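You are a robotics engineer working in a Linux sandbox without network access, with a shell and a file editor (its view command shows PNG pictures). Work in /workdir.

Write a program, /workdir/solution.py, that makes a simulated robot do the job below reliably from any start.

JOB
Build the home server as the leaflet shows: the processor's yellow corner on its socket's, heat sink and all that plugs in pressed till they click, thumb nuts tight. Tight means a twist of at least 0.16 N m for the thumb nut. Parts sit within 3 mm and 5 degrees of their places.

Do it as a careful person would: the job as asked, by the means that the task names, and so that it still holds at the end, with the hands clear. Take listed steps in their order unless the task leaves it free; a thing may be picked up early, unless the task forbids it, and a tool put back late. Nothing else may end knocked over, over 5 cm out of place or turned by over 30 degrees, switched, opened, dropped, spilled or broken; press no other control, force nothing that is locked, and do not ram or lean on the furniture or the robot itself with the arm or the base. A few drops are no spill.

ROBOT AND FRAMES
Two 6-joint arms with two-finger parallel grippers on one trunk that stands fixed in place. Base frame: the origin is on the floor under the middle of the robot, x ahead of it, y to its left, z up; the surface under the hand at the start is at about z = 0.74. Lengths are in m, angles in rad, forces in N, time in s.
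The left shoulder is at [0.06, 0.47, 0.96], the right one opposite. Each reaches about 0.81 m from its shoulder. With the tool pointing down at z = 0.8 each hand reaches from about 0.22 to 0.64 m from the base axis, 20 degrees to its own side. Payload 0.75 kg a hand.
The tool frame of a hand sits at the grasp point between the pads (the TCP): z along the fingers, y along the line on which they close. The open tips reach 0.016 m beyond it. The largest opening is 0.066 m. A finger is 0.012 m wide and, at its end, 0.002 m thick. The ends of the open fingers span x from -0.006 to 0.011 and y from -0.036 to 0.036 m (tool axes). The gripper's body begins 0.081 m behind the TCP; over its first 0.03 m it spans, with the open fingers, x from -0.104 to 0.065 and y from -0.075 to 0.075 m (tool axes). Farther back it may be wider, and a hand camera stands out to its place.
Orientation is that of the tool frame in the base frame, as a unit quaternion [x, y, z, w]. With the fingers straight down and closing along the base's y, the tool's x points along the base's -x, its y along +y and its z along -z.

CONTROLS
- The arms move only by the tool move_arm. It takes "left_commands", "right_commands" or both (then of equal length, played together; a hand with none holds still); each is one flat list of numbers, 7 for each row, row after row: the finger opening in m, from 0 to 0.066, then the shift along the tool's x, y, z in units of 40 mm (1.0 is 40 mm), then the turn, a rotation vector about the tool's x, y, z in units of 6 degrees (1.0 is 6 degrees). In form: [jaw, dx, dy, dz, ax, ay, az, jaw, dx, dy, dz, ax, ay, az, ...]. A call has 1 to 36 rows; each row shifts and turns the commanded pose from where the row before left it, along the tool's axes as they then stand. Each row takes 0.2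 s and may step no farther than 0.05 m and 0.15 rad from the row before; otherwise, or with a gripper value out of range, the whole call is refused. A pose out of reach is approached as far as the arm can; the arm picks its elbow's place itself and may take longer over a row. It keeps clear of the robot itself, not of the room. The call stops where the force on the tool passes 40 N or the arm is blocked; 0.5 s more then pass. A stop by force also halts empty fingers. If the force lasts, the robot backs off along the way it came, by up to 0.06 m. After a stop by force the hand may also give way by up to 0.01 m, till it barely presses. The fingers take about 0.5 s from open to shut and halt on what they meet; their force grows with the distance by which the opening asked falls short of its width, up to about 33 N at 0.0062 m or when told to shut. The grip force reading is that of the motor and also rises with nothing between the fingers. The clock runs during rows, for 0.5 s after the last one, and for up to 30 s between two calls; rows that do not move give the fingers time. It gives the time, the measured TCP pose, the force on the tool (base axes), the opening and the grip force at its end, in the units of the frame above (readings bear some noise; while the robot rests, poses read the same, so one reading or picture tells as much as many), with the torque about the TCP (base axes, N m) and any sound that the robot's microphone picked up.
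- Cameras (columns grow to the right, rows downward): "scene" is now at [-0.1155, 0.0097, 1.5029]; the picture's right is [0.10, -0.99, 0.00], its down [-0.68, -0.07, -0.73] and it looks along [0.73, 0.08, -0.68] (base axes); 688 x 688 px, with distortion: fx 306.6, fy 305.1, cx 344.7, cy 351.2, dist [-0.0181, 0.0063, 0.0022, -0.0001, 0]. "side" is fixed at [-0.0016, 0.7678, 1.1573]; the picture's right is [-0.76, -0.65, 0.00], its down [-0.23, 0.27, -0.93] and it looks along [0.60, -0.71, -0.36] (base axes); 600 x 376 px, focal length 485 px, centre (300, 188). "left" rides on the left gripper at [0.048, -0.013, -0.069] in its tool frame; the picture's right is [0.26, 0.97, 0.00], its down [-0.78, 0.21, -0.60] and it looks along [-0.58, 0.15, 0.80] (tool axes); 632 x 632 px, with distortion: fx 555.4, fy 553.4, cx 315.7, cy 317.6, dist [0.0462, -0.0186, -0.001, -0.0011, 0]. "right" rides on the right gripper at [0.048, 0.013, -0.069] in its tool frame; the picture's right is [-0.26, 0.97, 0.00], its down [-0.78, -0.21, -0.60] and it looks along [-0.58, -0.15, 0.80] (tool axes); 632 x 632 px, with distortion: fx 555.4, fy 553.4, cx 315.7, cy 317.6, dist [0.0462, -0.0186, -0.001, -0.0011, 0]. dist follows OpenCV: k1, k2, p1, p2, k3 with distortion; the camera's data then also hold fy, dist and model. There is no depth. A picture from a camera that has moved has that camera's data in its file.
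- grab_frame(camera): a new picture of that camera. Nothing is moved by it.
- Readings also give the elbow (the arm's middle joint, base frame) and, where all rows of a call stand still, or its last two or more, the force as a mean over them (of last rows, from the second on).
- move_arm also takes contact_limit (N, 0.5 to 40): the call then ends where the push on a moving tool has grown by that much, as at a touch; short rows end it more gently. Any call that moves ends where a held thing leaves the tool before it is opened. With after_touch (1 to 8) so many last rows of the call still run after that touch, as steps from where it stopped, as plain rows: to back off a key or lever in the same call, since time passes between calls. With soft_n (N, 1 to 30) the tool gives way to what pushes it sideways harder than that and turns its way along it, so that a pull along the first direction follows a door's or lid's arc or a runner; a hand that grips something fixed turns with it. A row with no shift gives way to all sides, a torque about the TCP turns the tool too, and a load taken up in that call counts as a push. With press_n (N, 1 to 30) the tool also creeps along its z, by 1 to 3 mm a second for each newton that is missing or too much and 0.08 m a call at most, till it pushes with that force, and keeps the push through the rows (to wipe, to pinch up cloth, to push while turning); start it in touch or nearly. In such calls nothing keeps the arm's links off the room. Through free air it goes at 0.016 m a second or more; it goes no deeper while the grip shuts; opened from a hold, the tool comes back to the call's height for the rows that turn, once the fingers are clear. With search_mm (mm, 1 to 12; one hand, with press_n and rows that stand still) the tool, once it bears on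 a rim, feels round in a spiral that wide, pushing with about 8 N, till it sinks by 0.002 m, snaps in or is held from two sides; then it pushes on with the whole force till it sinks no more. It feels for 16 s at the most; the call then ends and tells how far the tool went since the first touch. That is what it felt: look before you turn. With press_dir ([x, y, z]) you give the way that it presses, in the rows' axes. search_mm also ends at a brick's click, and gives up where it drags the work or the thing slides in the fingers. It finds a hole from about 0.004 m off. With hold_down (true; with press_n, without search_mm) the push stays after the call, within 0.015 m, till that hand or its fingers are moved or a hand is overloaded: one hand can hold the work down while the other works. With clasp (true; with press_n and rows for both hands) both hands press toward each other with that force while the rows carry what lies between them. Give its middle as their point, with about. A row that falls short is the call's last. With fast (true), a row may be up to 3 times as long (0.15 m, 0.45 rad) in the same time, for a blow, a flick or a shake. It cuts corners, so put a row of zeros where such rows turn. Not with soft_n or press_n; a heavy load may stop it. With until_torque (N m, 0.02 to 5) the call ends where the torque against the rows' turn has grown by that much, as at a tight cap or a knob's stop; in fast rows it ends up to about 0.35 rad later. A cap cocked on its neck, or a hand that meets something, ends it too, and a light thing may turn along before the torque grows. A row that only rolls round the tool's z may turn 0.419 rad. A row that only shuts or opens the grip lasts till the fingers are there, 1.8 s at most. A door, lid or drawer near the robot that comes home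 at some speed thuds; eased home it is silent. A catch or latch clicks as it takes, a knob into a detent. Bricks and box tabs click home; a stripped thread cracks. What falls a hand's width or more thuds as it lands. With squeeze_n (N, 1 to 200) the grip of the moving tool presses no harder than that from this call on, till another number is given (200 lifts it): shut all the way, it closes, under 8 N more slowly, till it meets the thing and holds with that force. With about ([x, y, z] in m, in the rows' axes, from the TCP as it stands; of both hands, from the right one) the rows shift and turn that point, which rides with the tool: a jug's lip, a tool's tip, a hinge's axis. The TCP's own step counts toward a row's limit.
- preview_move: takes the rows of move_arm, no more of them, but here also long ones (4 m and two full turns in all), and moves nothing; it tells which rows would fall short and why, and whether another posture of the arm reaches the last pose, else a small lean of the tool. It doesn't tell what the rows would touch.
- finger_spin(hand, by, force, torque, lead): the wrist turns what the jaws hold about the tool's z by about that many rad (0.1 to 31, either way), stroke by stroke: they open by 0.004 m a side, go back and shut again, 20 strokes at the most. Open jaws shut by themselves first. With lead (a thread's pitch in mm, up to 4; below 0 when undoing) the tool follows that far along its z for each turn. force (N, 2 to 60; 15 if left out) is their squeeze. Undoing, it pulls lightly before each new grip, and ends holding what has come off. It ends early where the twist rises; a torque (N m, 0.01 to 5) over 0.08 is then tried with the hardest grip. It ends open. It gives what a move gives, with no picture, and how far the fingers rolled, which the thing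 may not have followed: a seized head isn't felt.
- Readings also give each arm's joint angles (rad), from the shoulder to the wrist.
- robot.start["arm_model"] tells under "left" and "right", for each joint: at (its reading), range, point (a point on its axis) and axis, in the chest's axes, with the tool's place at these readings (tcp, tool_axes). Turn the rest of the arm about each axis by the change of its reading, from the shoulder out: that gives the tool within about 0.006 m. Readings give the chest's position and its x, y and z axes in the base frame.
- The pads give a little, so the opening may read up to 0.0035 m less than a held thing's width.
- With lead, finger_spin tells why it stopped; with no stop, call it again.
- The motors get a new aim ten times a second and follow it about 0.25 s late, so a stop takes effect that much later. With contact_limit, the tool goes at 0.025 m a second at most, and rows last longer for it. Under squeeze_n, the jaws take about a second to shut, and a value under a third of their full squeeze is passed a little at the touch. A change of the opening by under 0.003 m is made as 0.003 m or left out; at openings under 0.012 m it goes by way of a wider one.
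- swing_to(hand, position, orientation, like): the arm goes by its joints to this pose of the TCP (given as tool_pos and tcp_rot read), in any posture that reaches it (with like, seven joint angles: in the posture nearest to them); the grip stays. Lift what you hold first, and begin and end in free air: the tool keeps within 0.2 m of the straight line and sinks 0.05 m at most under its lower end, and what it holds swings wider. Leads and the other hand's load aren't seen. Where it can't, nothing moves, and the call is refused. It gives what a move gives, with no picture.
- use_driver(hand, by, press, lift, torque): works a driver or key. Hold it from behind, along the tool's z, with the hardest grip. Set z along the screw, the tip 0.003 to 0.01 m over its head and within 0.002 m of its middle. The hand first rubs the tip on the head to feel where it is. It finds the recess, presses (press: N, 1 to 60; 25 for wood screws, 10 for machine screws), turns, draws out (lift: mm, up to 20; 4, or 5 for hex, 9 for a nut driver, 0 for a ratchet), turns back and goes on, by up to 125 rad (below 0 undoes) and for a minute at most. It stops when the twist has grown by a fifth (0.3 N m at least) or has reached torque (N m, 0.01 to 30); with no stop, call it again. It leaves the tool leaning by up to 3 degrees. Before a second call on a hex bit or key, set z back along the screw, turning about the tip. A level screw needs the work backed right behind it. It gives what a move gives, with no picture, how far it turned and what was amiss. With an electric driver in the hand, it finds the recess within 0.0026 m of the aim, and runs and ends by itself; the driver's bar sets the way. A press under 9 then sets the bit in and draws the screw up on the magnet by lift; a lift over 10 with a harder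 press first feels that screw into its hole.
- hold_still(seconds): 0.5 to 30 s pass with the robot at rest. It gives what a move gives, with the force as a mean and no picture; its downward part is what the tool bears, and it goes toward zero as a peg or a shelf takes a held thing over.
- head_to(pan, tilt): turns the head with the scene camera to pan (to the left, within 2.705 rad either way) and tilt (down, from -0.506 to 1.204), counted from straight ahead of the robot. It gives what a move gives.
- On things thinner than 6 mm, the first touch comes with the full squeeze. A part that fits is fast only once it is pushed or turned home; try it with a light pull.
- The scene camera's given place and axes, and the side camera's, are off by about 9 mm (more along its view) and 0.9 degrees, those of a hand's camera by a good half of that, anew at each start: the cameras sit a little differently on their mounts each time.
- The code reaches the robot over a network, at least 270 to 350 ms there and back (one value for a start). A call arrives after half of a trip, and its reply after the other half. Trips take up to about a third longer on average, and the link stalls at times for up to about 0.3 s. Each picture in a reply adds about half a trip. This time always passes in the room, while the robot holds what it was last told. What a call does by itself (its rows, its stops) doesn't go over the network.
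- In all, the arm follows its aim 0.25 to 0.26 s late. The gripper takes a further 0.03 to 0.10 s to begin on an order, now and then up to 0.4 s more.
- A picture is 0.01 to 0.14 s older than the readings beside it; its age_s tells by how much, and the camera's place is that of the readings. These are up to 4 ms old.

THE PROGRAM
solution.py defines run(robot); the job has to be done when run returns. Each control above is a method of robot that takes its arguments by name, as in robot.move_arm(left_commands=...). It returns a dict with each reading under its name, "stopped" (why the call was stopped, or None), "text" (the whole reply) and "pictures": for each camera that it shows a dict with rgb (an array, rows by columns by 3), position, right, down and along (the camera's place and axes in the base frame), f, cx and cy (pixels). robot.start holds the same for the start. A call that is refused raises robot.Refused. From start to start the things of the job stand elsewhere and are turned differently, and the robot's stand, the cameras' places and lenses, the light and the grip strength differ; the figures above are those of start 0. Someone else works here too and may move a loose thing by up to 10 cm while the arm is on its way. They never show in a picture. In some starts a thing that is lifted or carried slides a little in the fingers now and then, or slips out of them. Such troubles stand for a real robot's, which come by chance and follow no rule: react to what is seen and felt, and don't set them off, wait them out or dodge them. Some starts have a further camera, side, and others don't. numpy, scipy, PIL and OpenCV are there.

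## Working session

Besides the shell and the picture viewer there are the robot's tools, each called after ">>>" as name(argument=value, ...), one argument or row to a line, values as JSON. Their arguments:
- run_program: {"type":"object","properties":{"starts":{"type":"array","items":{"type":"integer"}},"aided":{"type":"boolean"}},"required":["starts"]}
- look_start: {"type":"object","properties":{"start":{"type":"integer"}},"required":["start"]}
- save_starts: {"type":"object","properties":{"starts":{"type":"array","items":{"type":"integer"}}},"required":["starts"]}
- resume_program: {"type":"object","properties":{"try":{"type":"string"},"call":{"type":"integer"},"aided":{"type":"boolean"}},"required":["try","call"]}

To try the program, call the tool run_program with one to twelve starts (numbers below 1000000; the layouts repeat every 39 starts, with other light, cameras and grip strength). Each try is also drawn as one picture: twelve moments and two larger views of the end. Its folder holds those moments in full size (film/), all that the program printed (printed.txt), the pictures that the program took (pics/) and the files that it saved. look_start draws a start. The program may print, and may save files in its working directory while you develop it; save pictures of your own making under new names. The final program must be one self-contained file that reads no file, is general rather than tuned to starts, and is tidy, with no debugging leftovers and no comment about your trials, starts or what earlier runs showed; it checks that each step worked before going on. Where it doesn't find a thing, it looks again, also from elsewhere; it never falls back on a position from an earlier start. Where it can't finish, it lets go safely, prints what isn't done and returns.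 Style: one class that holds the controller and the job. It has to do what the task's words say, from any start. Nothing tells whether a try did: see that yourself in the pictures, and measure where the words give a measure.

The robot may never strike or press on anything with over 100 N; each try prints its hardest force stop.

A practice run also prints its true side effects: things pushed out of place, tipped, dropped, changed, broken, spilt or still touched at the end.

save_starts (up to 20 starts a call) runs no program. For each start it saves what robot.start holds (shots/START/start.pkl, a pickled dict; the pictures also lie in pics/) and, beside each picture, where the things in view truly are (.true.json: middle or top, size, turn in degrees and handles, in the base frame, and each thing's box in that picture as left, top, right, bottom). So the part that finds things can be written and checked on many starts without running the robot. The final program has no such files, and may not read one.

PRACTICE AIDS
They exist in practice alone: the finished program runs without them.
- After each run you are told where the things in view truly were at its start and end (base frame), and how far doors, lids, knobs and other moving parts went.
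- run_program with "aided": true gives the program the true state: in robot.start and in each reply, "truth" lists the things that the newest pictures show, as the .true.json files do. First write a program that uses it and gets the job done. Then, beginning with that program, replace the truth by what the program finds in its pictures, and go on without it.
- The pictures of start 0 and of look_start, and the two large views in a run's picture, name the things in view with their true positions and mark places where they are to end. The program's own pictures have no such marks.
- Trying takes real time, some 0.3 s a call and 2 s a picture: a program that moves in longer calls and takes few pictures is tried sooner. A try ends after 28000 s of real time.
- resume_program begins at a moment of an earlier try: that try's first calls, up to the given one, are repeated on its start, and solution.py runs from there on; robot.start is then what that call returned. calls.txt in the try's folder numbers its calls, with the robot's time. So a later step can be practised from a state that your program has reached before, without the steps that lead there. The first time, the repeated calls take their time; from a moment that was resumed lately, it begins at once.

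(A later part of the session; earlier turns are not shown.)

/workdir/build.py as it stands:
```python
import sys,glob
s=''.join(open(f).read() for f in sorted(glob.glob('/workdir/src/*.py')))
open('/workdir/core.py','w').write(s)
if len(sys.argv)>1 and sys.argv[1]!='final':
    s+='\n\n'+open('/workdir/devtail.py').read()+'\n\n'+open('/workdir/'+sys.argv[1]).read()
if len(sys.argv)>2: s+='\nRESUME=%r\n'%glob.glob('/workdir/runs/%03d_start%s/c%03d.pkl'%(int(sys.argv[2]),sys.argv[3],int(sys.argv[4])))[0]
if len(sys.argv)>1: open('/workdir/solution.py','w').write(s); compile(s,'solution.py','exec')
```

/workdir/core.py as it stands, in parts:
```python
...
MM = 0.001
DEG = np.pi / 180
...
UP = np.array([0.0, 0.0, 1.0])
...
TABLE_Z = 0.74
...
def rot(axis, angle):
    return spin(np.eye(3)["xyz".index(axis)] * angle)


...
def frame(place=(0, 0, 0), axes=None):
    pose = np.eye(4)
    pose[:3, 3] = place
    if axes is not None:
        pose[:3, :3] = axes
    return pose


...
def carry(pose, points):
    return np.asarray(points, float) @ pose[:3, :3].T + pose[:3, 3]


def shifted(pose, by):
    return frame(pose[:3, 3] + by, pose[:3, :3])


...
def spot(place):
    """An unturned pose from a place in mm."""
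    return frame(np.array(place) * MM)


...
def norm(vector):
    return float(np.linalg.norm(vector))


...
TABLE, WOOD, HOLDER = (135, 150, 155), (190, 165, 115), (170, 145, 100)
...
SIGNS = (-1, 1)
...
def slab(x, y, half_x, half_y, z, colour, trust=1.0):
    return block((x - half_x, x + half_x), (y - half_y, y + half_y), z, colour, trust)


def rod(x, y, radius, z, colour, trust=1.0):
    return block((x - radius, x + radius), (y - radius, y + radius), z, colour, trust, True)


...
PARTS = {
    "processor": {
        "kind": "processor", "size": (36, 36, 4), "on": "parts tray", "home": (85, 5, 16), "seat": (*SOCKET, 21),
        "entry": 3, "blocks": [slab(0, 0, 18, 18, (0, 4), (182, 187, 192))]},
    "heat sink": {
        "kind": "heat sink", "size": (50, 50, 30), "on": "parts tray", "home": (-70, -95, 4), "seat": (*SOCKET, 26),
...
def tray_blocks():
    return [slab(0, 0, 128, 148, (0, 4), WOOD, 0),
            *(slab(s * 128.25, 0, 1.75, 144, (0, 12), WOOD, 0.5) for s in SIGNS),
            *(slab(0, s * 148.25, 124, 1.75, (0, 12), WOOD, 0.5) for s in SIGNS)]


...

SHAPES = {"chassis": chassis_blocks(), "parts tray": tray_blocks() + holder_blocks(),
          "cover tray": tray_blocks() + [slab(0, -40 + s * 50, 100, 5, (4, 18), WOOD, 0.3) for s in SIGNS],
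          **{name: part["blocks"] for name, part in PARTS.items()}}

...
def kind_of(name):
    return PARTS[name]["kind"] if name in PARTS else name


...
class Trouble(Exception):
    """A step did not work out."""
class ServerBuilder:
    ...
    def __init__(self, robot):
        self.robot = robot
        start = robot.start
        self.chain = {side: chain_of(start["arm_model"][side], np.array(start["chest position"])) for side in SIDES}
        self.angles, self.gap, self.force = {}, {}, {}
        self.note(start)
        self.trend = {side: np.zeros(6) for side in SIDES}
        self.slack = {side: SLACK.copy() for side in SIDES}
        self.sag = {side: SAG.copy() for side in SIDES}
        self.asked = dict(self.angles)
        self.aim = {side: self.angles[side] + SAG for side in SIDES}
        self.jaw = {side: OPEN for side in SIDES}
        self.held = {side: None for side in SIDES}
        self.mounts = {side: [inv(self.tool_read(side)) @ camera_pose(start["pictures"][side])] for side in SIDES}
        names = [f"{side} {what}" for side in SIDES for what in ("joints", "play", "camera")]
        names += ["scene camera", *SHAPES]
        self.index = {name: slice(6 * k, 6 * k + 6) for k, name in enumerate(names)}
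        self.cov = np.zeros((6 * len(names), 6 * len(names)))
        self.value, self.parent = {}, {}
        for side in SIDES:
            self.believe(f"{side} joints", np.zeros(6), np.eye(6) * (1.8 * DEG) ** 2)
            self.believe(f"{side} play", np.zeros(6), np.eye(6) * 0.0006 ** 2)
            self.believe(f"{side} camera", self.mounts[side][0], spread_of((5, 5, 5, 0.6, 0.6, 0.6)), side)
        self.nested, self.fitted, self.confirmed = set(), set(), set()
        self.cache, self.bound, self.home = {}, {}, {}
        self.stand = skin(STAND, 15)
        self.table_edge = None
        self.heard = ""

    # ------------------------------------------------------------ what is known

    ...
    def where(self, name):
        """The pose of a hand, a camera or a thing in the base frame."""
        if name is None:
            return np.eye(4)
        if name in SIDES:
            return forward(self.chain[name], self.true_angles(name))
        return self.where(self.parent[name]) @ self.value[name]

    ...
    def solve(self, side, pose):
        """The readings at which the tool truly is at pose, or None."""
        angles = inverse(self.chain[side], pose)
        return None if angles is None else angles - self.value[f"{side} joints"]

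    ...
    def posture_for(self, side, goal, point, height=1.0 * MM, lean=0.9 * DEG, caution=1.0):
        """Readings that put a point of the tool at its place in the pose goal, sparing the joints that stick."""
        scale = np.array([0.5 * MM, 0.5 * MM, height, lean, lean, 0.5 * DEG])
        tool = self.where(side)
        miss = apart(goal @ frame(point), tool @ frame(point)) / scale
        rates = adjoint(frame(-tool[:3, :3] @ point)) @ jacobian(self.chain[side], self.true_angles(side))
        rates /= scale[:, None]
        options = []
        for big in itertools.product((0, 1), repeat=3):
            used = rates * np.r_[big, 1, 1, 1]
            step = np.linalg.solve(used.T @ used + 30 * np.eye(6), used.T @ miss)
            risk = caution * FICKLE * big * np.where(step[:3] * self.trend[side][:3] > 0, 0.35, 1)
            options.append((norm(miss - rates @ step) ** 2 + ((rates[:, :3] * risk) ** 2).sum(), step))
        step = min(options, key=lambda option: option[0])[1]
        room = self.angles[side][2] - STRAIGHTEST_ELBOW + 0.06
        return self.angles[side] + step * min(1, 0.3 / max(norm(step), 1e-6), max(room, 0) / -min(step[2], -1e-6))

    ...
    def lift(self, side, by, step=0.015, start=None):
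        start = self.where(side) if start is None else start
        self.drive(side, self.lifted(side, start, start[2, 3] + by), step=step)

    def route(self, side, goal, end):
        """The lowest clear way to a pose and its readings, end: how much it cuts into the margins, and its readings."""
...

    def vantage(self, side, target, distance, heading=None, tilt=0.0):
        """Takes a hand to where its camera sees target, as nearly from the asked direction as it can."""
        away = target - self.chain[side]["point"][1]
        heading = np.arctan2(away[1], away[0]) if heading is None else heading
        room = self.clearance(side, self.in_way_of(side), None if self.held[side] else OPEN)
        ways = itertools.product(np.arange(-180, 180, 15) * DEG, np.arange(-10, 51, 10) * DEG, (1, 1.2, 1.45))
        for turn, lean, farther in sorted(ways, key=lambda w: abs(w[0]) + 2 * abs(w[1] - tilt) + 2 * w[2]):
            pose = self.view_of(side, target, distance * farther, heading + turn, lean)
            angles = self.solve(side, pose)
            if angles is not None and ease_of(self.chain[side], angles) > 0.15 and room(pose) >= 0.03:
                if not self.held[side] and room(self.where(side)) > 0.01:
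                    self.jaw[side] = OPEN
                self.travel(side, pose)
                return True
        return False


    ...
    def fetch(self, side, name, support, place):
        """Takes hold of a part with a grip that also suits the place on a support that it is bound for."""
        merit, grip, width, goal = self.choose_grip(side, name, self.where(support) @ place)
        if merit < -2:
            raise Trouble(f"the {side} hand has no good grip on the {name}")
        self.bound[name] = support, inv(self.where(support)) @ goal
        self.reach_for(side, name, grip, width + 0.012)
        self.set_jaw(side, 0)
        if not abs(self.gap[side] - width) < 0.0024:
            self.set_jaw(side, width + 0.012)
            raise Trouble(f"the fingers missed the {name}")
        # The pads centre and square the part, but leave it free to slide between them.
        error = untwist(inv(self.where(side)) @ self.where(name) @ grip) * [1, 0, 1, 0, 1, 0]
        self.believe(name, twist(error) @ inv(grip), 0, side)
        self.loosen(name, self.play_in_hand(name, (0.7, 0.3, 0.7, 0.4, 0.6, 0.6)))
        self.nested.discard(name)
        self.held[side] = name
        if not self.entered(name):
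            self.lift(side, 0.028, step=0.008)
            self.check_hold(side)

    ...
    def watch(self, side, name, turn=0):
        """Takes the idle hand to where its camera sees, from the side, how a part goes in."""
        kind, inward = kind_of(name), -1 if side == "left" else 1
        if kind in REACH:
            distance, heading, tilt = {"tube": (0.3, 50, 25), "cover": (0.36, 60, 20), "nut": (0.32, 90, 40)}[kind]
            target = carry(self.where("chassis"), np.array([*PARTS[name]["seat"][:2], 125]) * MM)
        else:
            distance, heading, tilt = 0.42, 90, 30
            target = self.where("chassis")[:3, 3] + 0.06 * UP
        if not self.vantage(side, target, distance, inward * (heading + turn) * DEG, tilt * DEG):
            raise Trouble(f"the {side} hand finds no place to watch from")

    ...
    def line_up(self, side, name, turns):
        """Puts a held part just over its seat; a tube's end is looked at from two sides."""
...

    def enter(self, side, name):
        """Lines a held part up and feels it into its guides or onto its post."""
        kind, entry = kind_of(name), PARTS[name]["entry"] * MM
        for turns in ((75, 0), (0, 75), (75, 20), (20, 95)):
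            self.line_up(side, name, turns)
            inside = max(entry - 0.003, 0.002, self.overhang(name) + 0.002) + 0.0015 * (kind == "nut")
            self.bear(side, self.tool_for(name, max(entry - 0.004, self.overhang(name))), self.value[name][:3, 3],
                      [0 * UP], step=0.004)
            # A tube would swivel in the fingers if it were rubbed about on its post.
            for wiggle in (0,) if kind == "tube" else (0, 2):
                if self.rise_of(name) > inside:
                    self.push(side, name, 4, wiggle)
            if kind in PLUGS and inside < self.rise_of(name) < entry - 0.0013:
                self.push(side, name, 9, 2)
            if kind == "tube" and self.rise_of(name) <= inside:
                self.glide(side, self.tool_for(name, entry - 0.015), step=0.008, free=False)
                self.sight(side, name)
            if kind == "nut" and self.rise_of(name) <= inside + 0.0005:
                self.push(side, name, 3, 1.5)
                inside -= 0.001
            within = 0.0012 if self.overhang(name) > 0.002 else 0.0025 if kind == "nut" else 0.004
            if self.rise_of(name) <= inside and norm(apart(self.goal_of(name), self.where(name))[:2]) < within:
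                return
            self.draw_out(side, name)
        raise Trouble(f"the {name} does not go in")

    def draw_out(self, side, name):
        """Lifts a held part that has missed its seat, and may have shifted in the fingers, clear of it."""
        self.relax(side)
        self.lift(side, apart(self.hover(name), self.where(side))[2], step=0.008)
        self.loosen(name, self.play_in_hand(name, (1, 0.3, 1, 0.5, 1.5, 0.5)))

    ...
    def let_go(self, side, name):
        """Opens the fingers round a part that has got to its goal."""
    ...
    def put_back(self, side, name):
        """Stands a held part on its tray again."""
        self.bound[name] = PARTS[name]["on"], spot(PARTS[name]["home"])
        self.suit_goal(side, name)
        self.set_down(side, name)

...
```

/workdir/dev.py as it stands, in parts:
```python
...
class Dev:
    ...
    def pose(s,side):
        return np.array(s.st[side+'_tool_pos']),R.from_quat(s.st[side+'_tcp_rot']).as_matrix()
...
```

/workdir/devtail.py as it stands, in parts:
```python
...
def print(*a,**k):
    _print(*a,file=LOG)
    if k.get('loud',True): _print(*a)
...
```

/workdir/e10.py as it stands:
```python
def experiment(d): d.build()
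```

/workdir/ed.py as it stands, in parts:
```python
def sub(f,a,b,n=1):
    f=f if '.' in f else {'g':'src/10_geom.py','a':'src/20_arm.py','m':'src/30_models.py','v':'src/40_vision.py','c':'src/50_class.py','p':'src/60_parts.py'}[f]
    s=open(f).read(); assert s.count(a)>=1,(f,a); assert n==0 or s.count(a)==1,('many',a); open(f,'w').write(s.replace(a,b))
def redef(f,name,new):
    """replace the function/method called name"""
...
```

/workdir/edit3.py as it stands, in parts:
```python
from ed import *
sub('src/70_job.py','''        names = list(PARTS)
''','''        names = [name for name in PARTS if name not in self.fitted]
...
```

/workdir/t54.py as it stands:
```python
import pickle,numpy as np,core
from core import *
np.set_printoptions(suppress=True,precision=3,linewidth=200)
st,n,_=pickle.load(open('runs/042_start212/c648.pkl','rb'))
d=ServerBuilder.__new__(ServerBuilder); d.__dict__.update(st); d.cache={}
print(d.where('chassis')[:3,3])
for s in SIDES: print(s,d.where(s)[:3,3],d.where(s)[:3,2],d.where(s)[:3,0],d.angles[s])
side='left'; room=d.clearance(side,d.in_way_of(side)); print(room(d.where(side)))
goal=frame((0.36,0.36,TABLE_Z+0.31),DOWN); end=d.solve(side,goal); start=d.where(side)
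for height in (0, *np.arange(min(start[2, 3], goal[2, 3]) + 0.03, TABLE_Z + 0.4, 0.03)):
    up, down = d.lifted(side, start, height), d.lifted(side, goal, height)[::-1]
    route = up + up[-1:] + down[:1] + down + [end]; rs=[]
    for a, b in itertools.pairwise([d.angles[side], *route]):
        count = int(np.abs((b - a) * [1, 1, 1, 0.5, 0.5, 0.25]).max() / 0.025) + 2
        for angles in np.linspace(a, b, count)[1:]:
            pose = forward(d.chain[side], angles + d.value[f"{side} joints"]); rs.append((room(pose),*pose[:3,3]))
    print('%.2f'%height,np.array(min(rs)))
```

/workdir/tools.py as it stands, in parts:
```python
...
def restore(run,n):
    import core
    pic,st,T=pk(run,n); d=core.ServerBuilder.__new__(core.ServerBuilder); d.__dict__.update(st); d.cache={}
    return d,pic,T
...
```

View /workdir/v/a.png

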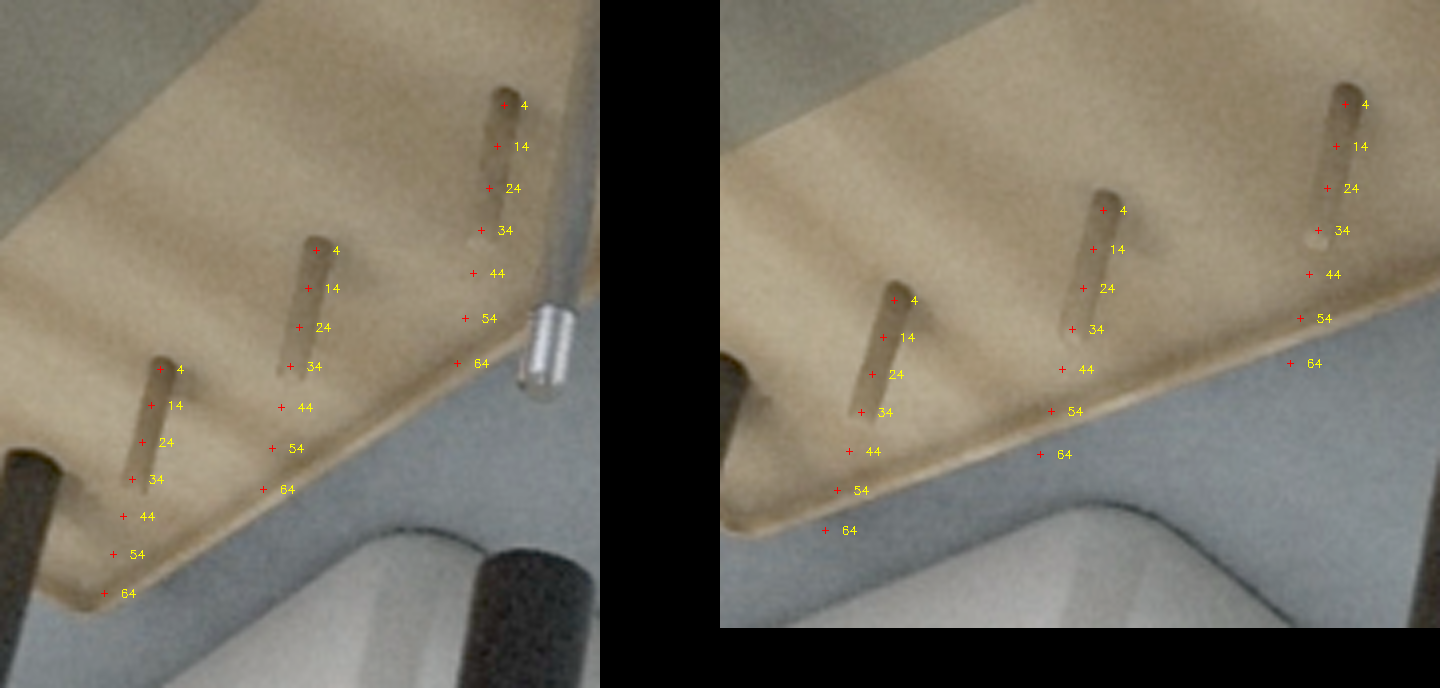

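```bash
cd /workdir && python3 - <<'EOF'
from ed import *
J='src/70_job.py'
# pegs
sub('m','''          "cover tray": tray_blocks() + [slab(0, -40 + s * 50, 100, 5, (4, 18), WOOD, 0.3) for s in SIGNS],
''','''          "cover tray": tray_blocks() + rack_blocks(),
''')
sub('m','''SHAPES = {"chassis"''','''def rack_blocks():
    rails = [slab(0, -40 + s * 50, 100, 5, (4, 18), WOOD, 0.3) for s in SIGNS]
    return rails + [rod(*part["home"][:2], 2.7, (4, 37), WOOD, 0) for part in PARTS.values() if part["kind"] == "tube"]


SHAPES = {"chassis"''')
sub('p','''            self.lift(side, 0.028, step=0.008)''','''            self.lift(side, 0.045 if kind_of(name) == "tube" else 0.028, step=0.008)''')
sub('p','''        """Stands a held part on its tray again."""
        self.bound[name] = PARTS[name]["on"], spot(PARTS[name]["home"])
''','''        """Stands a held part on its tray again; a tube goes beside its peg."""
        self.bound[name] = PARTS[name]["on"], spot(np.add(PARTS[name]["home"], (0, 22 * (kind_of(name) == "tube"), 0)))
''')
# views
sub('c','''    def vantage(self, side, target, distance, heading=None, tilt=0.0):
        """Takes a hand to where its camera sees target, as nearly from the asked direction as it can."""''',
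'''    def vantage(self, side, target, distance, heading=None, tilt=0.0, weight=2.0):
        """Takes a hand to where its camera sees target, as nearly as asked; weight ranks the tilt over the heading."""''')
sub('c','abs(w[0]) + 2 * abs(w[1] - tilt) + 2 * w[2]','abs(w[0]) + weight * abs(w[1] - tilt) + 2 * w[2]')
sub('p','''        if not self.vantage(side, target, distance, inward * (heading + turn) * DEG, tilt * DEG):''',
'''        weight = 0.6 if kind == "tube" else 2
        if not self.vantage(side, target, distance, inward * (heading + turn) * DEG, tilt * DEG, weight):''')
sub('p','''        for turns in ((75, 0), (0, 75), (75, 20), (20, 95)):
            self.line_up(side, name, turns)
''','''        for turns in ((75, 0), (0, 75), (75, -20), (-20, 95)):
            self.aim_aside(name, self.misses * (kind != "processor"))
            self.line_up(side, name, turns)
''')
sub('p','''                return
            self.draw_out(side, name)
        raise Trouble(f"the {name} does not go in")''','''                return
            self.misses += 1
            self.draw_out(side, name)
        raise Trouble(f"the {name} does not go in")''')
sub('p','''    def enter(self, side, name):''','''    def aim_aside(self, name, misses):
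        """Moves a part's goal out from its seat along a spiral, the farther the more often it has missed."""
        aside = rot("z", 2.4 * misses)[:, 0] * 0.8 * np.sqrt(max(misses - 1, 0) % 16)
        self.bound[name] = "chassis", frame((PARTS[name]["seat"] + aside) * MM, self.bound[name][1][:3, :3])

    def enter(self, side, name):''')
sub(J,'''        tool = self.where(side)
        self.let_go(side, name)
''','''        tool = self.where(side)
        self.aim_aside(name, 0)
        self.let_go(side, name)
''')
sub(J,'        self.confirmed = set()\n','        self.confirmed, self.misses = set(), 0\n')
sub('c','''        self.heard = ""

    # ---''','''        self.heard, self.misses = "", 0

    # ---''')
# routes
redef('c','lifted','''
    def lifted(self, side, pose, height, retreat=0.0):
        """Readings that raise the tool from pose to height, drawn towards its shoulder as need be, then by retreat."""
        inward = self.chain[side]["point"][1] - pose[:3, 3]
        inward *= [1, 1, 0] / np.hypot(*inward[:2])
        path, drawn = [], 0.0
        for rise in np.arange(height - pose[2, 3], 0, -0.015)[::-1]:
            while drawn < 0.2:
                angles = self.solve(side, shifted(pose, UP * rise + inward * drawn))
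                if angles is not None:
                    path.append(angles)
                    break
                drawn += 0.002
        back = self.solve(side, shifted(pose, UP * max(height - pose[2, 3], 0) + inward * (drawn + retreat)))
        return path + [back] if retreat and back is not None else path
''')
sub('c','''        for height in (0, *np.arange(min(start[2, 3], goal[2, 3]) + 0.03, TABLE_Z + 0.4, 0.03)):
            up, down = self.lifted(side, start, height), self.lifted(side, goal, height)[::-1]
''','''        heights = (0, *np.arange(min(start[2, 3], goal[2, 3]) + 0.03, TABLE_Z + 0.4, 0.03))
        for retreat, height in itertools.product((0, 0.12), heights):
            if retreat and min(risk for risk, _ in routes) < 0.3:
                break
            up, down = self.lifted(side, start, height, retreat), self.lifted(side, goal, height, retreat)[::-1]
''')
EOF
awk 'length>120' src/*.py; python3 build.py e10.py; cat >> t54.py <<'EOF'
print(d.route(side,goal,end)[0])
EOF
python3 t54.py | tail -1; cat > t56.py <<'EOF'
from tools import *
from core import *
import sys
for run,n,name in (((42,177),122,'far right spacer tube'),((42,212),135,'near right spacer tube'),((42,177),105,None),((42,212),120,None),((42,212),127,None)):
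    d,pic,T=restore(run,n); name=name or d.held['right']
    if not name: continue
    class D(ServerBuilder):
        def travel(s,side,pose): 
            c=(pose@s.value['left camera'])[:3,3]; v=carry(s.where("chassis"), np.array([*PARTS[name]["seat"][:2], 125]) * MM)-c
            print('  heading %.0f'%(np.arctan2(v[1],v[0])/DEG),'from vertical %.0f'%(np.arccos(-v[2]/norm(v))/DEG),'dist %.2f'%norm(v),end=';')
    d.__class__=D; print(name,end='')
    for t in (75,0,-20,95): d.watch('left',name,t)
    print()
EOF
python3 t56.py
```

```text
0.01
far right spacer tube  heading -89 from vertical 70 dist 0.30;  heading -43 from vertical 50 dist 0.30;  heading -24 from vertical 60 dist 0.30;  heading -94 from vertical 70 dist 0.30;
near right spacer tube  heading -120 from vertical 60 dist 0.30;  heading -45 from vertical 60 dist 0.30;  heading -24 from vertical 50 dist 0.30;  heading -125 from vertical 60 dist 0.30;
near left spacer tube  heading -119 from vertical 50 dist 0.30;  heading -44 from vertical 50 dist 0.30;  heading -24 from vertical 50 dist 0.30;  heading -139 from vertical 50 dist 0.30;
```

```bash
cd /workdir && ls && wc -l src/*.py solution.py && cat e10.py && cat build.py
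```

```text
Ts4.pkl
__pycache__
a1.txt
a10.py
a11.py
a12.py
a2.txt
a7.pkl
a7.py
a8.pkl
a8.py
a9.py
build.py
cal35.pkl
ch.pkl
core.py
dev.py
devtail.py
e1.py
e10.py
e11.py
e12.py
e2.py
e3.py
e4.py
e5.py
e6.py
e7.py
e8.py
e9.py
ed.py
edit1.py
edit2.py
edit3.py
g1.py
g2.py
g3.py
h1.py
k1.py
k2.py
k3.py
lg.py
m1.py
m2.py
m3.py
m4.py
m5.py
old
pics
pl.py
pr.sh
q1.py
q10.py
q11.py
q12.py
q2.py
q3.py
q4.py
q5.py
q6.py
q7.py
q8.py
q9.py
runs
s1.txt
s2.txt
shots
sim.py
solution.py
src
start0
t1.py
t2.py
t3.py
t4.py
t40.py
t41.py
t5.py
t50.py
t51.py
t52.py
t53.py
t54.py
t55.py
t56.py
t6.py
t7.py
t8.py
tools.py
tr.pkl
v
   108 src/10_geom.py
    73 src/20_arm.py
   258 src/30_models.py
   305 src/40_vision.py
   503 src/50_class.py
   250 src/55_stage.py
   307 src/60_parts.py
   213 src/70_job.py
  2129 solution.py
  4146 total
def experiment(d): d.build()
import sys,glob
s=''.join(open(f).read() for f in sorted(glob.glob('/workdir/src/*.py')))
open('/workdir/core.py','w').write(s)
if len(sys.argv)>1 and sys.argv[1]!='final':
    s+='\n\n'+open('/workdir/devtail.py').read()+'\n\n'+open('/workdir/'+sys.argv[1]).read()
if len(sys.argv)>2: s+='\nRESUME=%r\n'%glob.glob('/workdir/runs/%03d_start%s/c%03d.pkl'%(int(sys.argv[2]),sys.argv[3],int(sys.argv[4])))[0]
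if len(sys.argv)>1: open('/workdir/solution.py','w').write(s); compile(s,'solution.py','exec')
```

```bash
cd /workdir && cat src/10_geom.py src/20_arm.py src/30_models.py
```

```text
"""Builds the home server: finds the parts by matching edge models to the pictures, and fits them one by one."""
import itertools

import cv2
import numpy as np
from scipy.spatial.transform import Rotation

MM = 0.001
DEG = np.pi / 180
UNITS = np.array([MM] * 3 + [DEG] * 3)
UP = np.array([0.0, 0.0, 1.0])
DOWN = np.diag([-1.0, 1.0, -1.0])
TABLE_Z = 0.74
SIDES = ("left", "right")


# ---------------------------------------------------------------- poses

def spin(vector):
    return cv2.Rodrigues(np.asarray(vector, float))[0]


def rot(axis, angle):
    return spin(np.eye(3)["xyz".index(axis)] * angle)


def rotvec(matrix):
    return Rotation.from_matrix(matrix).as_rotvec()


def frame(place=(0, 0, 0), axes=None):
    pose = np.eye(4)
    pose[:3, 3] = place
    if axes is not None:
        pose[:3, :3] = axes
    return pose


def twist(six):
    return frame(six[:3], spin(six[3:]))


def untwist(pose):
    return np.r_[pose[:3, 3], rotvec(pose[:3, :3])]


def inv(pose):
    return frame(-pose[:3, :3].T @ pose[:3, 3], pose[:3, :3].T)


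def adjoint(pose):
    """Takes a small twist from the frame that pose describes to the frame that pose is given in."""
    axes = pose[:3, :3]
    return np.block([[axes, np.cross(pose[:3, 3], axes.T).T], [np.zeros((3, 3)), axes]])


def carry(pose, points):
    return np.asarray(points, float) @ pose[:3, :3].T + pose[:3, 3]


def shifted(pose, by):
    return frame(pose[:3, 3] + by, pose[:3, :3])


def raised(pose, by):
    return shifted(pose, UP * by)


def apart(goal, pose):
    """The shift and turn (base axes) that lead from pose to goal."""
    return np.r_[goal[:3, 3] - pose[:3, 3], rotvec(goal[:3, :3] @ pose[:3, :3].T)]


def between(start, end, share):
    step = apart(end, start) * share
    return frame(start[:3, 3] + step[:3], spin(step[3:]) @ start[:3, :3])


def yaw_of(pose):
    return np.arctan2(pose[1, 0], pose[0, 0])


def lying(x, y, yaw, z=TABLE_Z):
    return frame((x, y, z), rot("z", yaw))


def spot(place):
    """An unturned pose from a place in mm."""
    return frame(np.array(place) * MM)


def wrap(angle, period=2 * np.pi):
    return (angle + period / 2) % period - period / 2


def norm(vector):
    return float(np.linalg.norm(vector))


def other(side):
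    return SIDES[1 - SIDES.index(side)]


def spread_of(sigmas):
    """The covariance of a twist from its six standard errors in mm and degrees."""
    return np.diag((np.array(sigmas, float) * UNITS) ** 2)


# ---------------------------------------------------------------- the arms' geometry

JOINTS = [0, 1, 3, 4, 5, 6]
STRAIGHTEST_ELBOW = 0.48
FLATTEST_WRIST = 0.3


def links_of(chain, angles):
    """The pose of the link after each joint, counted from where it is at the angles "at"."""
    link, links = np.eye(4), []
    for point, axis, angle in zip(chain["point"], chain["axis"], angles - chain["at"]):
        turn = spin(axis * angle)
        link = link @ frame(point - turn @ point, turn)
        links.append(link)
    return links


def chain_of(model, chest):
    """An arm's six axes and its tool in the base frame, with the wrist's three joints at zero."""
    axes = np.array(model["axis"])[JOINTS]
    chain = {"at": np.array(model["at"])[JOINTS], "point": np.array(model["point"])[JOINTS] + chest,
             "axis": axes / np.linalg.norm(axes, axis=1)[:, None]}
    tool = frame(np.array(model["tcp"]) + chest, Rotation.from_matrix(np.array(model["tool_axes"]).T).as_matrix())
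    at = np.r_[chain["at"][:3], 0, 0, 0]
    links = links_of(chain, at)
    limits = np.array(model["range"])[JOINTS] + [0.07, -0.07]
    limits[2, 0], limits[3], limits[4, 0] = STRAIGHTEST_ELBOW, (-2.0, 2.0), FLATTEST_WRIST
    return {"at": at, "limits": limits, "tool": links[-1] @ tool,
            "point": np.array([carry(link, point) for link, point in zip(links, chain["point"])]),
            "axis": np.array([link[:3, :3] @ axis for link, axis in zip(links, chain["axis"])])}


def forward(chain, angles):
    return links_of(chain, angles)[-1] @ chain["tool"]


def jacobian(chain, angles):
    """The tool's shift and turn (base axes) with each joint."""
    links = np.array(links_of(chain, angles))
    axes = np.einsum("jab,jb->ja", links[:, :3, :3], chain["axis"])
    points = np.einsum("jab,jb->ja", links[:, :3, :3], chain["point"]) + links[:, :3, 3]
    return np.r_[np.cross(axes, (links[-1] @ chain["tool"])[:3, 3] - points).T, axes.T]


def inverse(chain, goal):
    """The joint angles (elbow up, wrist bent down) that put the tool at goal, or None if it is out of reach."""
    shoulder, elbow, wrist = chain["point"][[1, 2, 4]]
    ahead = np.cross(chain["axis"][1], UP)
    upper, lower = (complex(link @ ahead, link[2]) for link in (elbow - shoulder, wrist - elbow))
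    aim = carry(goal @ inv(chain["tool"]), wrist) - shoulder
    span = complex(np.hypot(aim[0], aim[1]), aim[2])
    bend = (abs(upper) ** 2 + abs(span) ** 2 - abs(lower) ** 2) / (2 * abs(upper) * abs(span))
    if abs(bend) >= 1:
        return None
    new_upper = span / abs(span) * abs(upper) * np.exp(1j * np.arccos(bend))
    swing = wrap(np.arctan2(aim[1], aim[0]) - np.arctan2(ahead[1], ahead[0]))
    lean, dip = np.angle(upper / new_upper), np.angle(lower / (span - new_upper))
    roll, pitch = chain["axis"][3], chain["axis"][4]
    basis = np.c_[roll, pitch, np.cross(roll, pitch)]
    forearm = rot("z", swing) @ spin(chain["axis"][1] * dip)
    rest = basis.T @ forearm.T @ goal[:3, :3] @ chain["tool"][:3, :3].T @ basis
    angles = chain["at"] + [swing * chain["axis"][0, 2], lean, dip - lean, np.arctan2(rest[1, 0], -rest[2, 0]),
                            np.arccos(np.clip(rest[0, 0], -1, 1)), np.arctan2(rest[0, 1], rest[0, 2])]
    inside = (angles > chain["limits"][:, 0]).all() and (angles < chain["limits"][:, 1]).all()
    return angles if inside else None


def ease_of(chain, angles):
    """From 0 for a posture at a joint's limit to 1 for one that is well inside them all."""
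    room = np.minimum(angles - chain["limits"][:, 0], chain["limits"][:, 1] - angles)
    return float(np.clip(room / [0.2, 0.2, 0.45, 0.8, 0.35, 0.2], 0, 1).min())


# ---------------------------------------------------------------- the things' shapes (mm; X right, Y away, Z up)

TABLE, WOOD, HOLDER = (135, 150, 155), (190, 165, 115), (170, 145, 100)
BLACK, GREY, GOLD, COPPER = (42, 44, 46), (75, 75, 80), (190, 150, 50), (195, 120, 60)
SHINY = (np.nan,) * 3  # may show in any colour
GLASS = (0.7, 0.76, 0.82)  # lets this share of the colour behind it through
SIGNS = (-1, 1)
POSTS = {"far left": (-102, 82), "near left": (-102, -82), "far right": (102, 82), "near right": (102, -82)}
SOCKET = (-52, -40)
YELLOW_CORNER = np.array([-14, -14, 4]) * MM


def block(x, y, z, colour, trust=1.0, is_round=False):
    return {"low": np.array([min(x), min(y), min(z)], float), "high": np.array([max(x), max(y), max(z)], float),
            "colour": colour, "trust": trust, "round": is_round, "shade": 0.62}


def slab(x, y, half_x, half_y, z, colour, trust=1.0):
    return block((x - half_x, x + half_x), (y - half_y, y + half_y), z, colour, trust)


def rod(x, y, radius, z, colour, trust=1.0):
    return block((x - radius, x + radius), (y - radius, y + radius), z, colour, trust, True)


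def moved(blocks, by):
    return [{**b, "low": b["low"] + by, "high": b["high"] + by} for b in blocks]


def guides(x, y, half_x, half_y, depth, wall, z, colour, trust=1.0):
    """The two U-shaped guides that take a card's ends."""
    blocks = []
    for end in SIGNS:
        outer = y + end * half_y
        blocks.append(block((x - half_x, x + half_x), (outer, outer - end * wall), z, colour, trust))
        blocks += [block((x + s * half_x, x + s * (half_x - wall)), (outer, outer - end * depth), z, colour, trust)
                   for s in SIGNS]
    return blocks


def card(thick, long, tall, tongue, colour, tray, slot, mouth):
    half = long / 2
    blocks = [slab(0, 0, thick / 2, half, (5.8, tall), colour), block((-0.9, 0.9), tongue, (0, 5.8), GOLD, 0.4),
              block((-thick / 2 - 0.1, thick / 2 + 0.1), (-half - 0.1, 8.5 - half), (tall - 8.5, tall + 0.1), GREY)]
    return {"kind": "card", "blocks": blocks, "size": (thick, long, tall), "on": "parts tray",
            "home": (*tray, 5), "seat": (*slot, 16.5), "mouth": mouth, "entry": mouth - 21.5}


def tube(post, across):
    return {"kind": "tube", "size": (14, 14, 118), "on": "cover tray", "home": (across, 108, 4),
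            "blocks": [rod(0, 0, 7.1, (1, 118), (60, 60, 62)), rod(0, 0, 7.1, (0, 1), (60, 60, 62), 3),
                       rod(0, 0, 3.4, (117, 118.05), (10, 10, 10))],
            "seat": (*POSTS[post], 8), "entry": 132}


def nut(post, tray):
    return {"kind": "nut", "size": (24, 24, 14), "on": "parts tray", "home": (*tray, 4),
            "blocks": [{**rod(0, 0, 12.25, (4.2, 14), (205, 160, 35)), "shade": np.nan},
                       rod(0, 0, 8, (0, 4.2), GOLD, 0), rod(0, 0, 3.3, (13, 14.05), (60, 38, 10))],
            "seat": (*POSTS[post], 130), "entry": 10}


PARTS = {
    "processor": {
        "kind": "processor", "size": (36, 36, 4), "on": "parts tray", "home": (85, 5, 16), "seat": (*SOCKET, 21),
        "entry": 3, "blocks": [slab(0, 0, 18, 18, (0, 4), (182, 187, 192))]},
    "heat sink": {
        "kind": "heat sink", "size": (50, 50, 30), "on": "parts tray", "home": (-70, -95, 4), "seat": (*SOCKET, 26),
        "entry": 11,
        "blocks": [slab(0, 0, 25, 25, (0, 5), (60, 36, 18)), slab(0, 0, 38, 7, (0, 4), COPPER, 2),
                   *(rod(s * 32, 0, 2.8, (3, 4.05), (70, 70, 45), 2) for s in SIGNS),
                   *({**slab(3.5 * k, 0, 0.5, 25, (5, 30), COPPER, 1 if abs(k) == 7 else 0.15), "shade": 0.3}
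                     for k in range(-7, 8))]},
    "first memory module": card(5, 68, 35, (-29, 29), (110, 70, 150), (-95, 5), (8, -40), 32),
    "second memory module": card(5, 68, 35, (-29, 29), (110, 70, 150), (-55, 5), (35, -40), 32),
    "controller card": card(5, 62, 65, (-26, -4), (205, 208, 200), (25, 5), (72, 41), 36),
    "network card": card(5, 62, 60, (-26, -4), (55, 140, 140), (-15, 5), (64, -40), 36),
    "boot stick": {
        "kind": "stick", "size": (8, 18, 41), "on": "parts tray", "home": (85, 100, 4.5), "seat": (-76, 41, 16.5),
        "entry": 7.5,
        "blocks": [slab(0, 0, 3.9, 8.9, (8, 41), (215, 120, 55)), slab(0, 0, 1.5, 4.3, (0, 8), SHINY, 0.4)]},
    "grey drive": card(7, 70, 105, (-29, 4), (165, 168, 172), (-55, 100), (39, 41), 52),
    "blue drive": card(7, 70, 105, (-29, 4), (70, 100, 185), (25, 100), (11, 41), 52),
    "yellow drive": card(7, 70, 105, (-29, 4), (215, 185, 55), (-95, 100), (-17, 41), 52),
    "red drive": card(7, 70, 105, (-29, 4), (190, 70, 70), (-15, 100), (-45, 41), 52),
    **{f"{post} spacer tube": tube(post, across) for post, across in zip(POSTS, (-90, 30, -30, 90))},
    "clear cover": {
        "kind": "cover", "size": (230, 190, 26), "on": "cover tray", "home": (0, -40, 18), "seat": (0, 0, 126),
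        "entry": 14,
        "blocks": [slab(0, 0, 115, 95, (3.7, 4), GLASS), slab(0, 0, 34, 6.4, (4, 26), SHINY, 2),
                   *(rod(x, y, 3.9, (3, 4.05), SHINY) for x, y in POSTS.values())]},
    **{f"{post} thumb nut": nut(post, tray) for post, tray in (("far right", (85, -115)), ("near right", (85, -60)),
                                                               ("near left", (25, -115)), ("far left", (25, -60)))},
}
TRAYS = ("parts tray", "cover tray")
CARDS = [part for part in PARTS.values() if part["kind"] == "card"]


def chassis_blocks():
    x, y = SOCKET
    blocks = [slab(0, 0, 115, 95, (0, 8), GREY), slab(0, 0, 93, 83, (14, 16.1), (60, 135, 90)),
              slab(x, y, 21.5, 21.5, (16, 21), GREY), slab(-76, 41, 4.6, 7.6, (16, 24.2), SHINY, 0.5)]
    blocks += [rod(*post, 2.9, (8, 140), SHINY, 0.6) for post in POSTS.values()]
    blocks += [rod(x + s * 32, y, 2, (16, 37), SHINY, 0.5) for s in SIGNS]
    for s, t in itertools.product(SIGNS, SIGNS):
        blocks += [block((x + s * 21.5, x + s * a), (y + t * 21.5, y + t * b), (21, 24), GREY)
                   for a, b in ((19.4, 11), (11, 19.4))]
    for part in CARDS:
        (thick, long, _), (x, y, _) = part["size"], part["seat"]
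        blocks += guides(x, y, thick / 2 + 3.3, long / 2 + 3.35, 7, 2, (16, part["mouth"]), BLACK)
        blocks.append(slab(x, y, thick / 2 + 0.3, long / 2 + 1, (16, 22), BLACK))
    return blocks


def tray_blocks():
    return [slab(0, 0, 128, 148, (0, 4), WOOD, 0),
            *(slab(s * 128.25, 0, 1.75, 144, (0, 12), WOOD, 0.5) for s in SIGNS),
            *(slab(0, s * 148.25, 124, 1.75, (0, 12), WOOD, 0.5) for s in SIGNS)]


def holder_blocks():
    blocks = [slab(85, 5, 14, 14, (4, 16), HOLDER, 0.2), slab(85, 100, 7, 11, (4, 12), HOLDER, 0.2)]
    for part in CARDS:
        (thick, long, _), (x, y, _) = part["size"], part["home"]
        blocks += guides(x, y, thick / 2 + 5, long / 2 + 5, 10, 4.6, (4, 23.7), HOLDER, 0.5)
    return blocks


def rack_blocks():
    rails = [slab(0, -40 + s * 50, 100, 5, (4, 18), WOOD, 0.3) for s in SIGNS]
    return rails + [rod(*part["home"][:2], 2.7, (4, 37), WOOD, 0) for part in PARTS.values() if part["kind"] == "tube"]


SHAPES = {"chassis": chassis_blocks(), "parts tray": tray_blocks() + holder_blocks(),
          "cover tray": tray_blocks() + rack_blocks(),
          **{name: part["blocks"] for name, part in PARTS.items()}}

STAND = [block((100, 190), (-400, 400), (780, 835), GREY)]

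# A finger's sections, from the tip back: z, x from, x to, and how far its two faces lie outside the opening.
FINGER = np.array([(16, -0.2, 7.8, 0, 1.8), (-36, -26, 18.5, 4, 24), (-42, -28, 24, 4.5, 25),
                   (-47, -29, 27, 5, 25), (-52, -29, 28, 5.5, 25), (-57, -25, 24, 6, 25)])


def hand_blocks(side, gap):
    """The gripper, its two cameras and the wrist in the tool's frame, with the fingers gap (m) apart."""
    blocks = [block((-29, 23), (-75, 75), (-75, -96), GREY, 0), block((-35, 33), (-75, 75), (-96, -101), GREY, 0),
              slab(44, -16 if side == "left" else 16, 23, 17, (-70, -95), GREY, 0),
              block((-108, -30), (-22, 22), (-96, -136), GREY, 0), slab(-3, 0, 33, 30, (-101, -230), GREY, 0)]
    for front, back in itertools.pairwise((16, 11, 5, -3, -12, -24, -40, -75)):
        low, high, _, thick = (np.interp(-max(back, -52), -FINGER[:, 0], column) for column in FINGER[:, 1:].T)
        blocks += [block((low, high), (s * gap / MM / 2, s * (gap / MM / 2 + thick)), (front, back), GREY, 0)
                   for s in SIGNS]
    return blocks


def bounds(blocks):
    return np.array([b["low"] for b in blocks]) * MM, np.array([b["high"] for b in blocks]) * MM


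def skin(blocks, spacing=6.0):
    """Points on the blocks' sides and tops."""
    points = []
    for b in blocks:
        counts = np.maximum(np.ceil((b["high"] - b["low"]) / spacing).astype(int), 1) + 1
        share = np.stack(np.meshgrid(*(np.linspace(0, 1, n) for n in counts)), -1).reshape(-1, 3)
        share = share[(share[:, :2] % 1 == 0).any(1) | (share[:, 2] == 1)]
        if b["round"]:
            away = share[:, :2] - 0.5
            share[:, :2] = 0.5 + away * np.minimum(1, 0.5 / np.maximum(np.linalg.norm(away, axis=1), 1e-6))[:, None]
        points.append(b["low"] + share * (b["high"] - b["low"]))
    points = np.concatenate(points)
    return points[np.unique(np.round(points / 2), axis=0, return_index=True)[1]] * MM


def room_around(boxes, pose, points, far=0.03):
    """How far (up to far) the points are from the boxes and the boxes' corners from the table; negative inside."""
    low, high = boxes
    lowest = pose[2, 3] + np.minimum(low * pose[2, :3], high * pose[2, :3]).sum(1).min()
    near = carry(inv(pose), points[points[:, 2] > lowest - far]).astype(np.float32)
    near = near[((near > low.min(0) - far) & (near < high.max(0) + far)).all(1)][:, None]
    if not len(near):
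        return min(far, lowest - TABLE_Z)
    outside = np.maximum(low.astype(np.float32) - near, near - high.astype(np.float32))
    distance = np.sqrt((np.maximum(outside, 0) ** 2).sum(2)) + np.minimum(outside.max(2), 0)
    return min(far, lowest - TABLE_Z, float(distance.min()))


def grip_at(point, heading, tilt):
    """The tool's pose with the middle of its tips' ends at point (mm), leaning by tilt towards heading (degrees)."""
    axes = rot("z", heading * DEG) @ rot("y", -tilt * DEG) @ DOWN
    return frame((np.array(point, float) - axes @ (3, 0, 16)) * MM, axes)


def grips_of(name, at_home):
    """The ways to hold a part: the tool's pose in its frame, the width between the pads, and a cost.

    At home the processor lies on a pedestal, which lets the fingertips reach past its underside."""
    kind, (across, long, tall) = PARTS[name]["kind"], PARTS[name]["size"]
    grips = []
    if kind == "card":
        depth = 17 if tall < 40 else 22
        for heading, tilt, along in itertools.product((90, -90), range(0, 41, 8), (-12, -6, 0, 6, 12)):
            ahead = along + np.sign(heading) * depth / 2 * np.tan(tilt * DEG)
            grips.append((grip_at((0, ahead, tall - depth), heading, tilt), across, tilt / 60 + abs(along) / 50))
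    elif kind == "tube":
        grips = [(grip_at((13 * np.sin(tilt * DEG), 0, tall - 26 + tilt / 8), 0, tilt), across, tilt / 120)
                 for tilt in range(0, 61, 6)]
    elif kind == "cover":
        grips = [(grip_at((8 * np.tan(tilt * DEG), 0, 8), 0, tilt), 12.8, tilt / 60) for tilt in range(0, 37, 6)]
    elif kind == "nut":
        grips = [(frame((0, 0, 0.019), DOWN), across, 0)]
        grips += [(grip_at((tilt / 10, 0, 3 + tilt / 14), 0, tilt), across, 0.7 + tilt / 40) for tilt in (8, 16)]
    else:
        low = {"processor": 0.5 - 3.5 * at_home, "heat sink": 12, "stick": 24}[kind]
        for heading, tilt in itertools.product((0, 90, 180, 270), range(0, 25, 6)):
            width = across if heading % 180 else long
            grips.append((grip_at((0, 0, low + 4 * np.sin(tilt * DEG)), heading, tilt), width, tilt / 60))
    return [(pose, width * MM, cost) for pose, width, cost in grips]


def handles_of(name):
    """The ways to hold the chassis by a post, or a tray by its outer rim, so as to slide it; each with a cost."""
    grips = []
    if name != "chassis":
        outward, stances = -1 if name == "parts tray" else 1, ((0, 0), (10, 0), (15, 0), (30, 0), (0, 20))
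        for along, heading, (tilt, lean) in itertools.product(range(-80, 101, 5), (90, -90), stances):
            rim = frame(np.array([outward * 128.25, along, 6 + lean / 40]) * MM, rot("y", outward * lean * DEG))
            grips.append((rim @ grip_at((0, 0, 4 * np.sin(tilt * DEG)), heading, tilt),
                          abs(along - 10) / 70 + tilt / 90 + lean / 10))
        return grips
    for (x, y), heading, tilt in itertools.product(POSTS.values(), range(0, 360, 20), (0, 25, 40, 55)):
        ahead = rot("z", heading * DEG)[:, 0] * (9 * np.sin(tilt * DEG) + 2 * (tilt > 0))
        grips.append((grip_at(ahead + (x, y, 58 - tilt / 4), heading, tilt), abs(tilt - 25) / 100))
    return grips


def inner_rim(tray, sign):
    """How far (y) a tray reaches towards the middle from the left (sign 1) or the right (sign -1)."""
    return sign * (sign * carry(tray, [(s * 0.13, t * 0.15, 0) for s in SIGNS for t in SIGNS])[:, 1]).min()


def kind_of(name):
    return PARTS[name]["kind"] if name in PARTS else name


def hand_for(name):
    """The hand that fits a part: the one beside its tray or, for a nut, beside its post."""
    on_right = PARTS[name]["seat"][0] > 0 if kind_of(name) == "nut" else PARTS[name]["on"] == "cover tray"
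    return SIDES[on_right]


def turns_of(name):
    """The turns about its upright axis that leave a part the same."""
    count = {"tube": 24, "nut": 12, "cover": 2}.get(kind_of(name), 1)
    return [frame(axes=rot("z", 2 * np.pi * k / count)) for k in range(count)]
```

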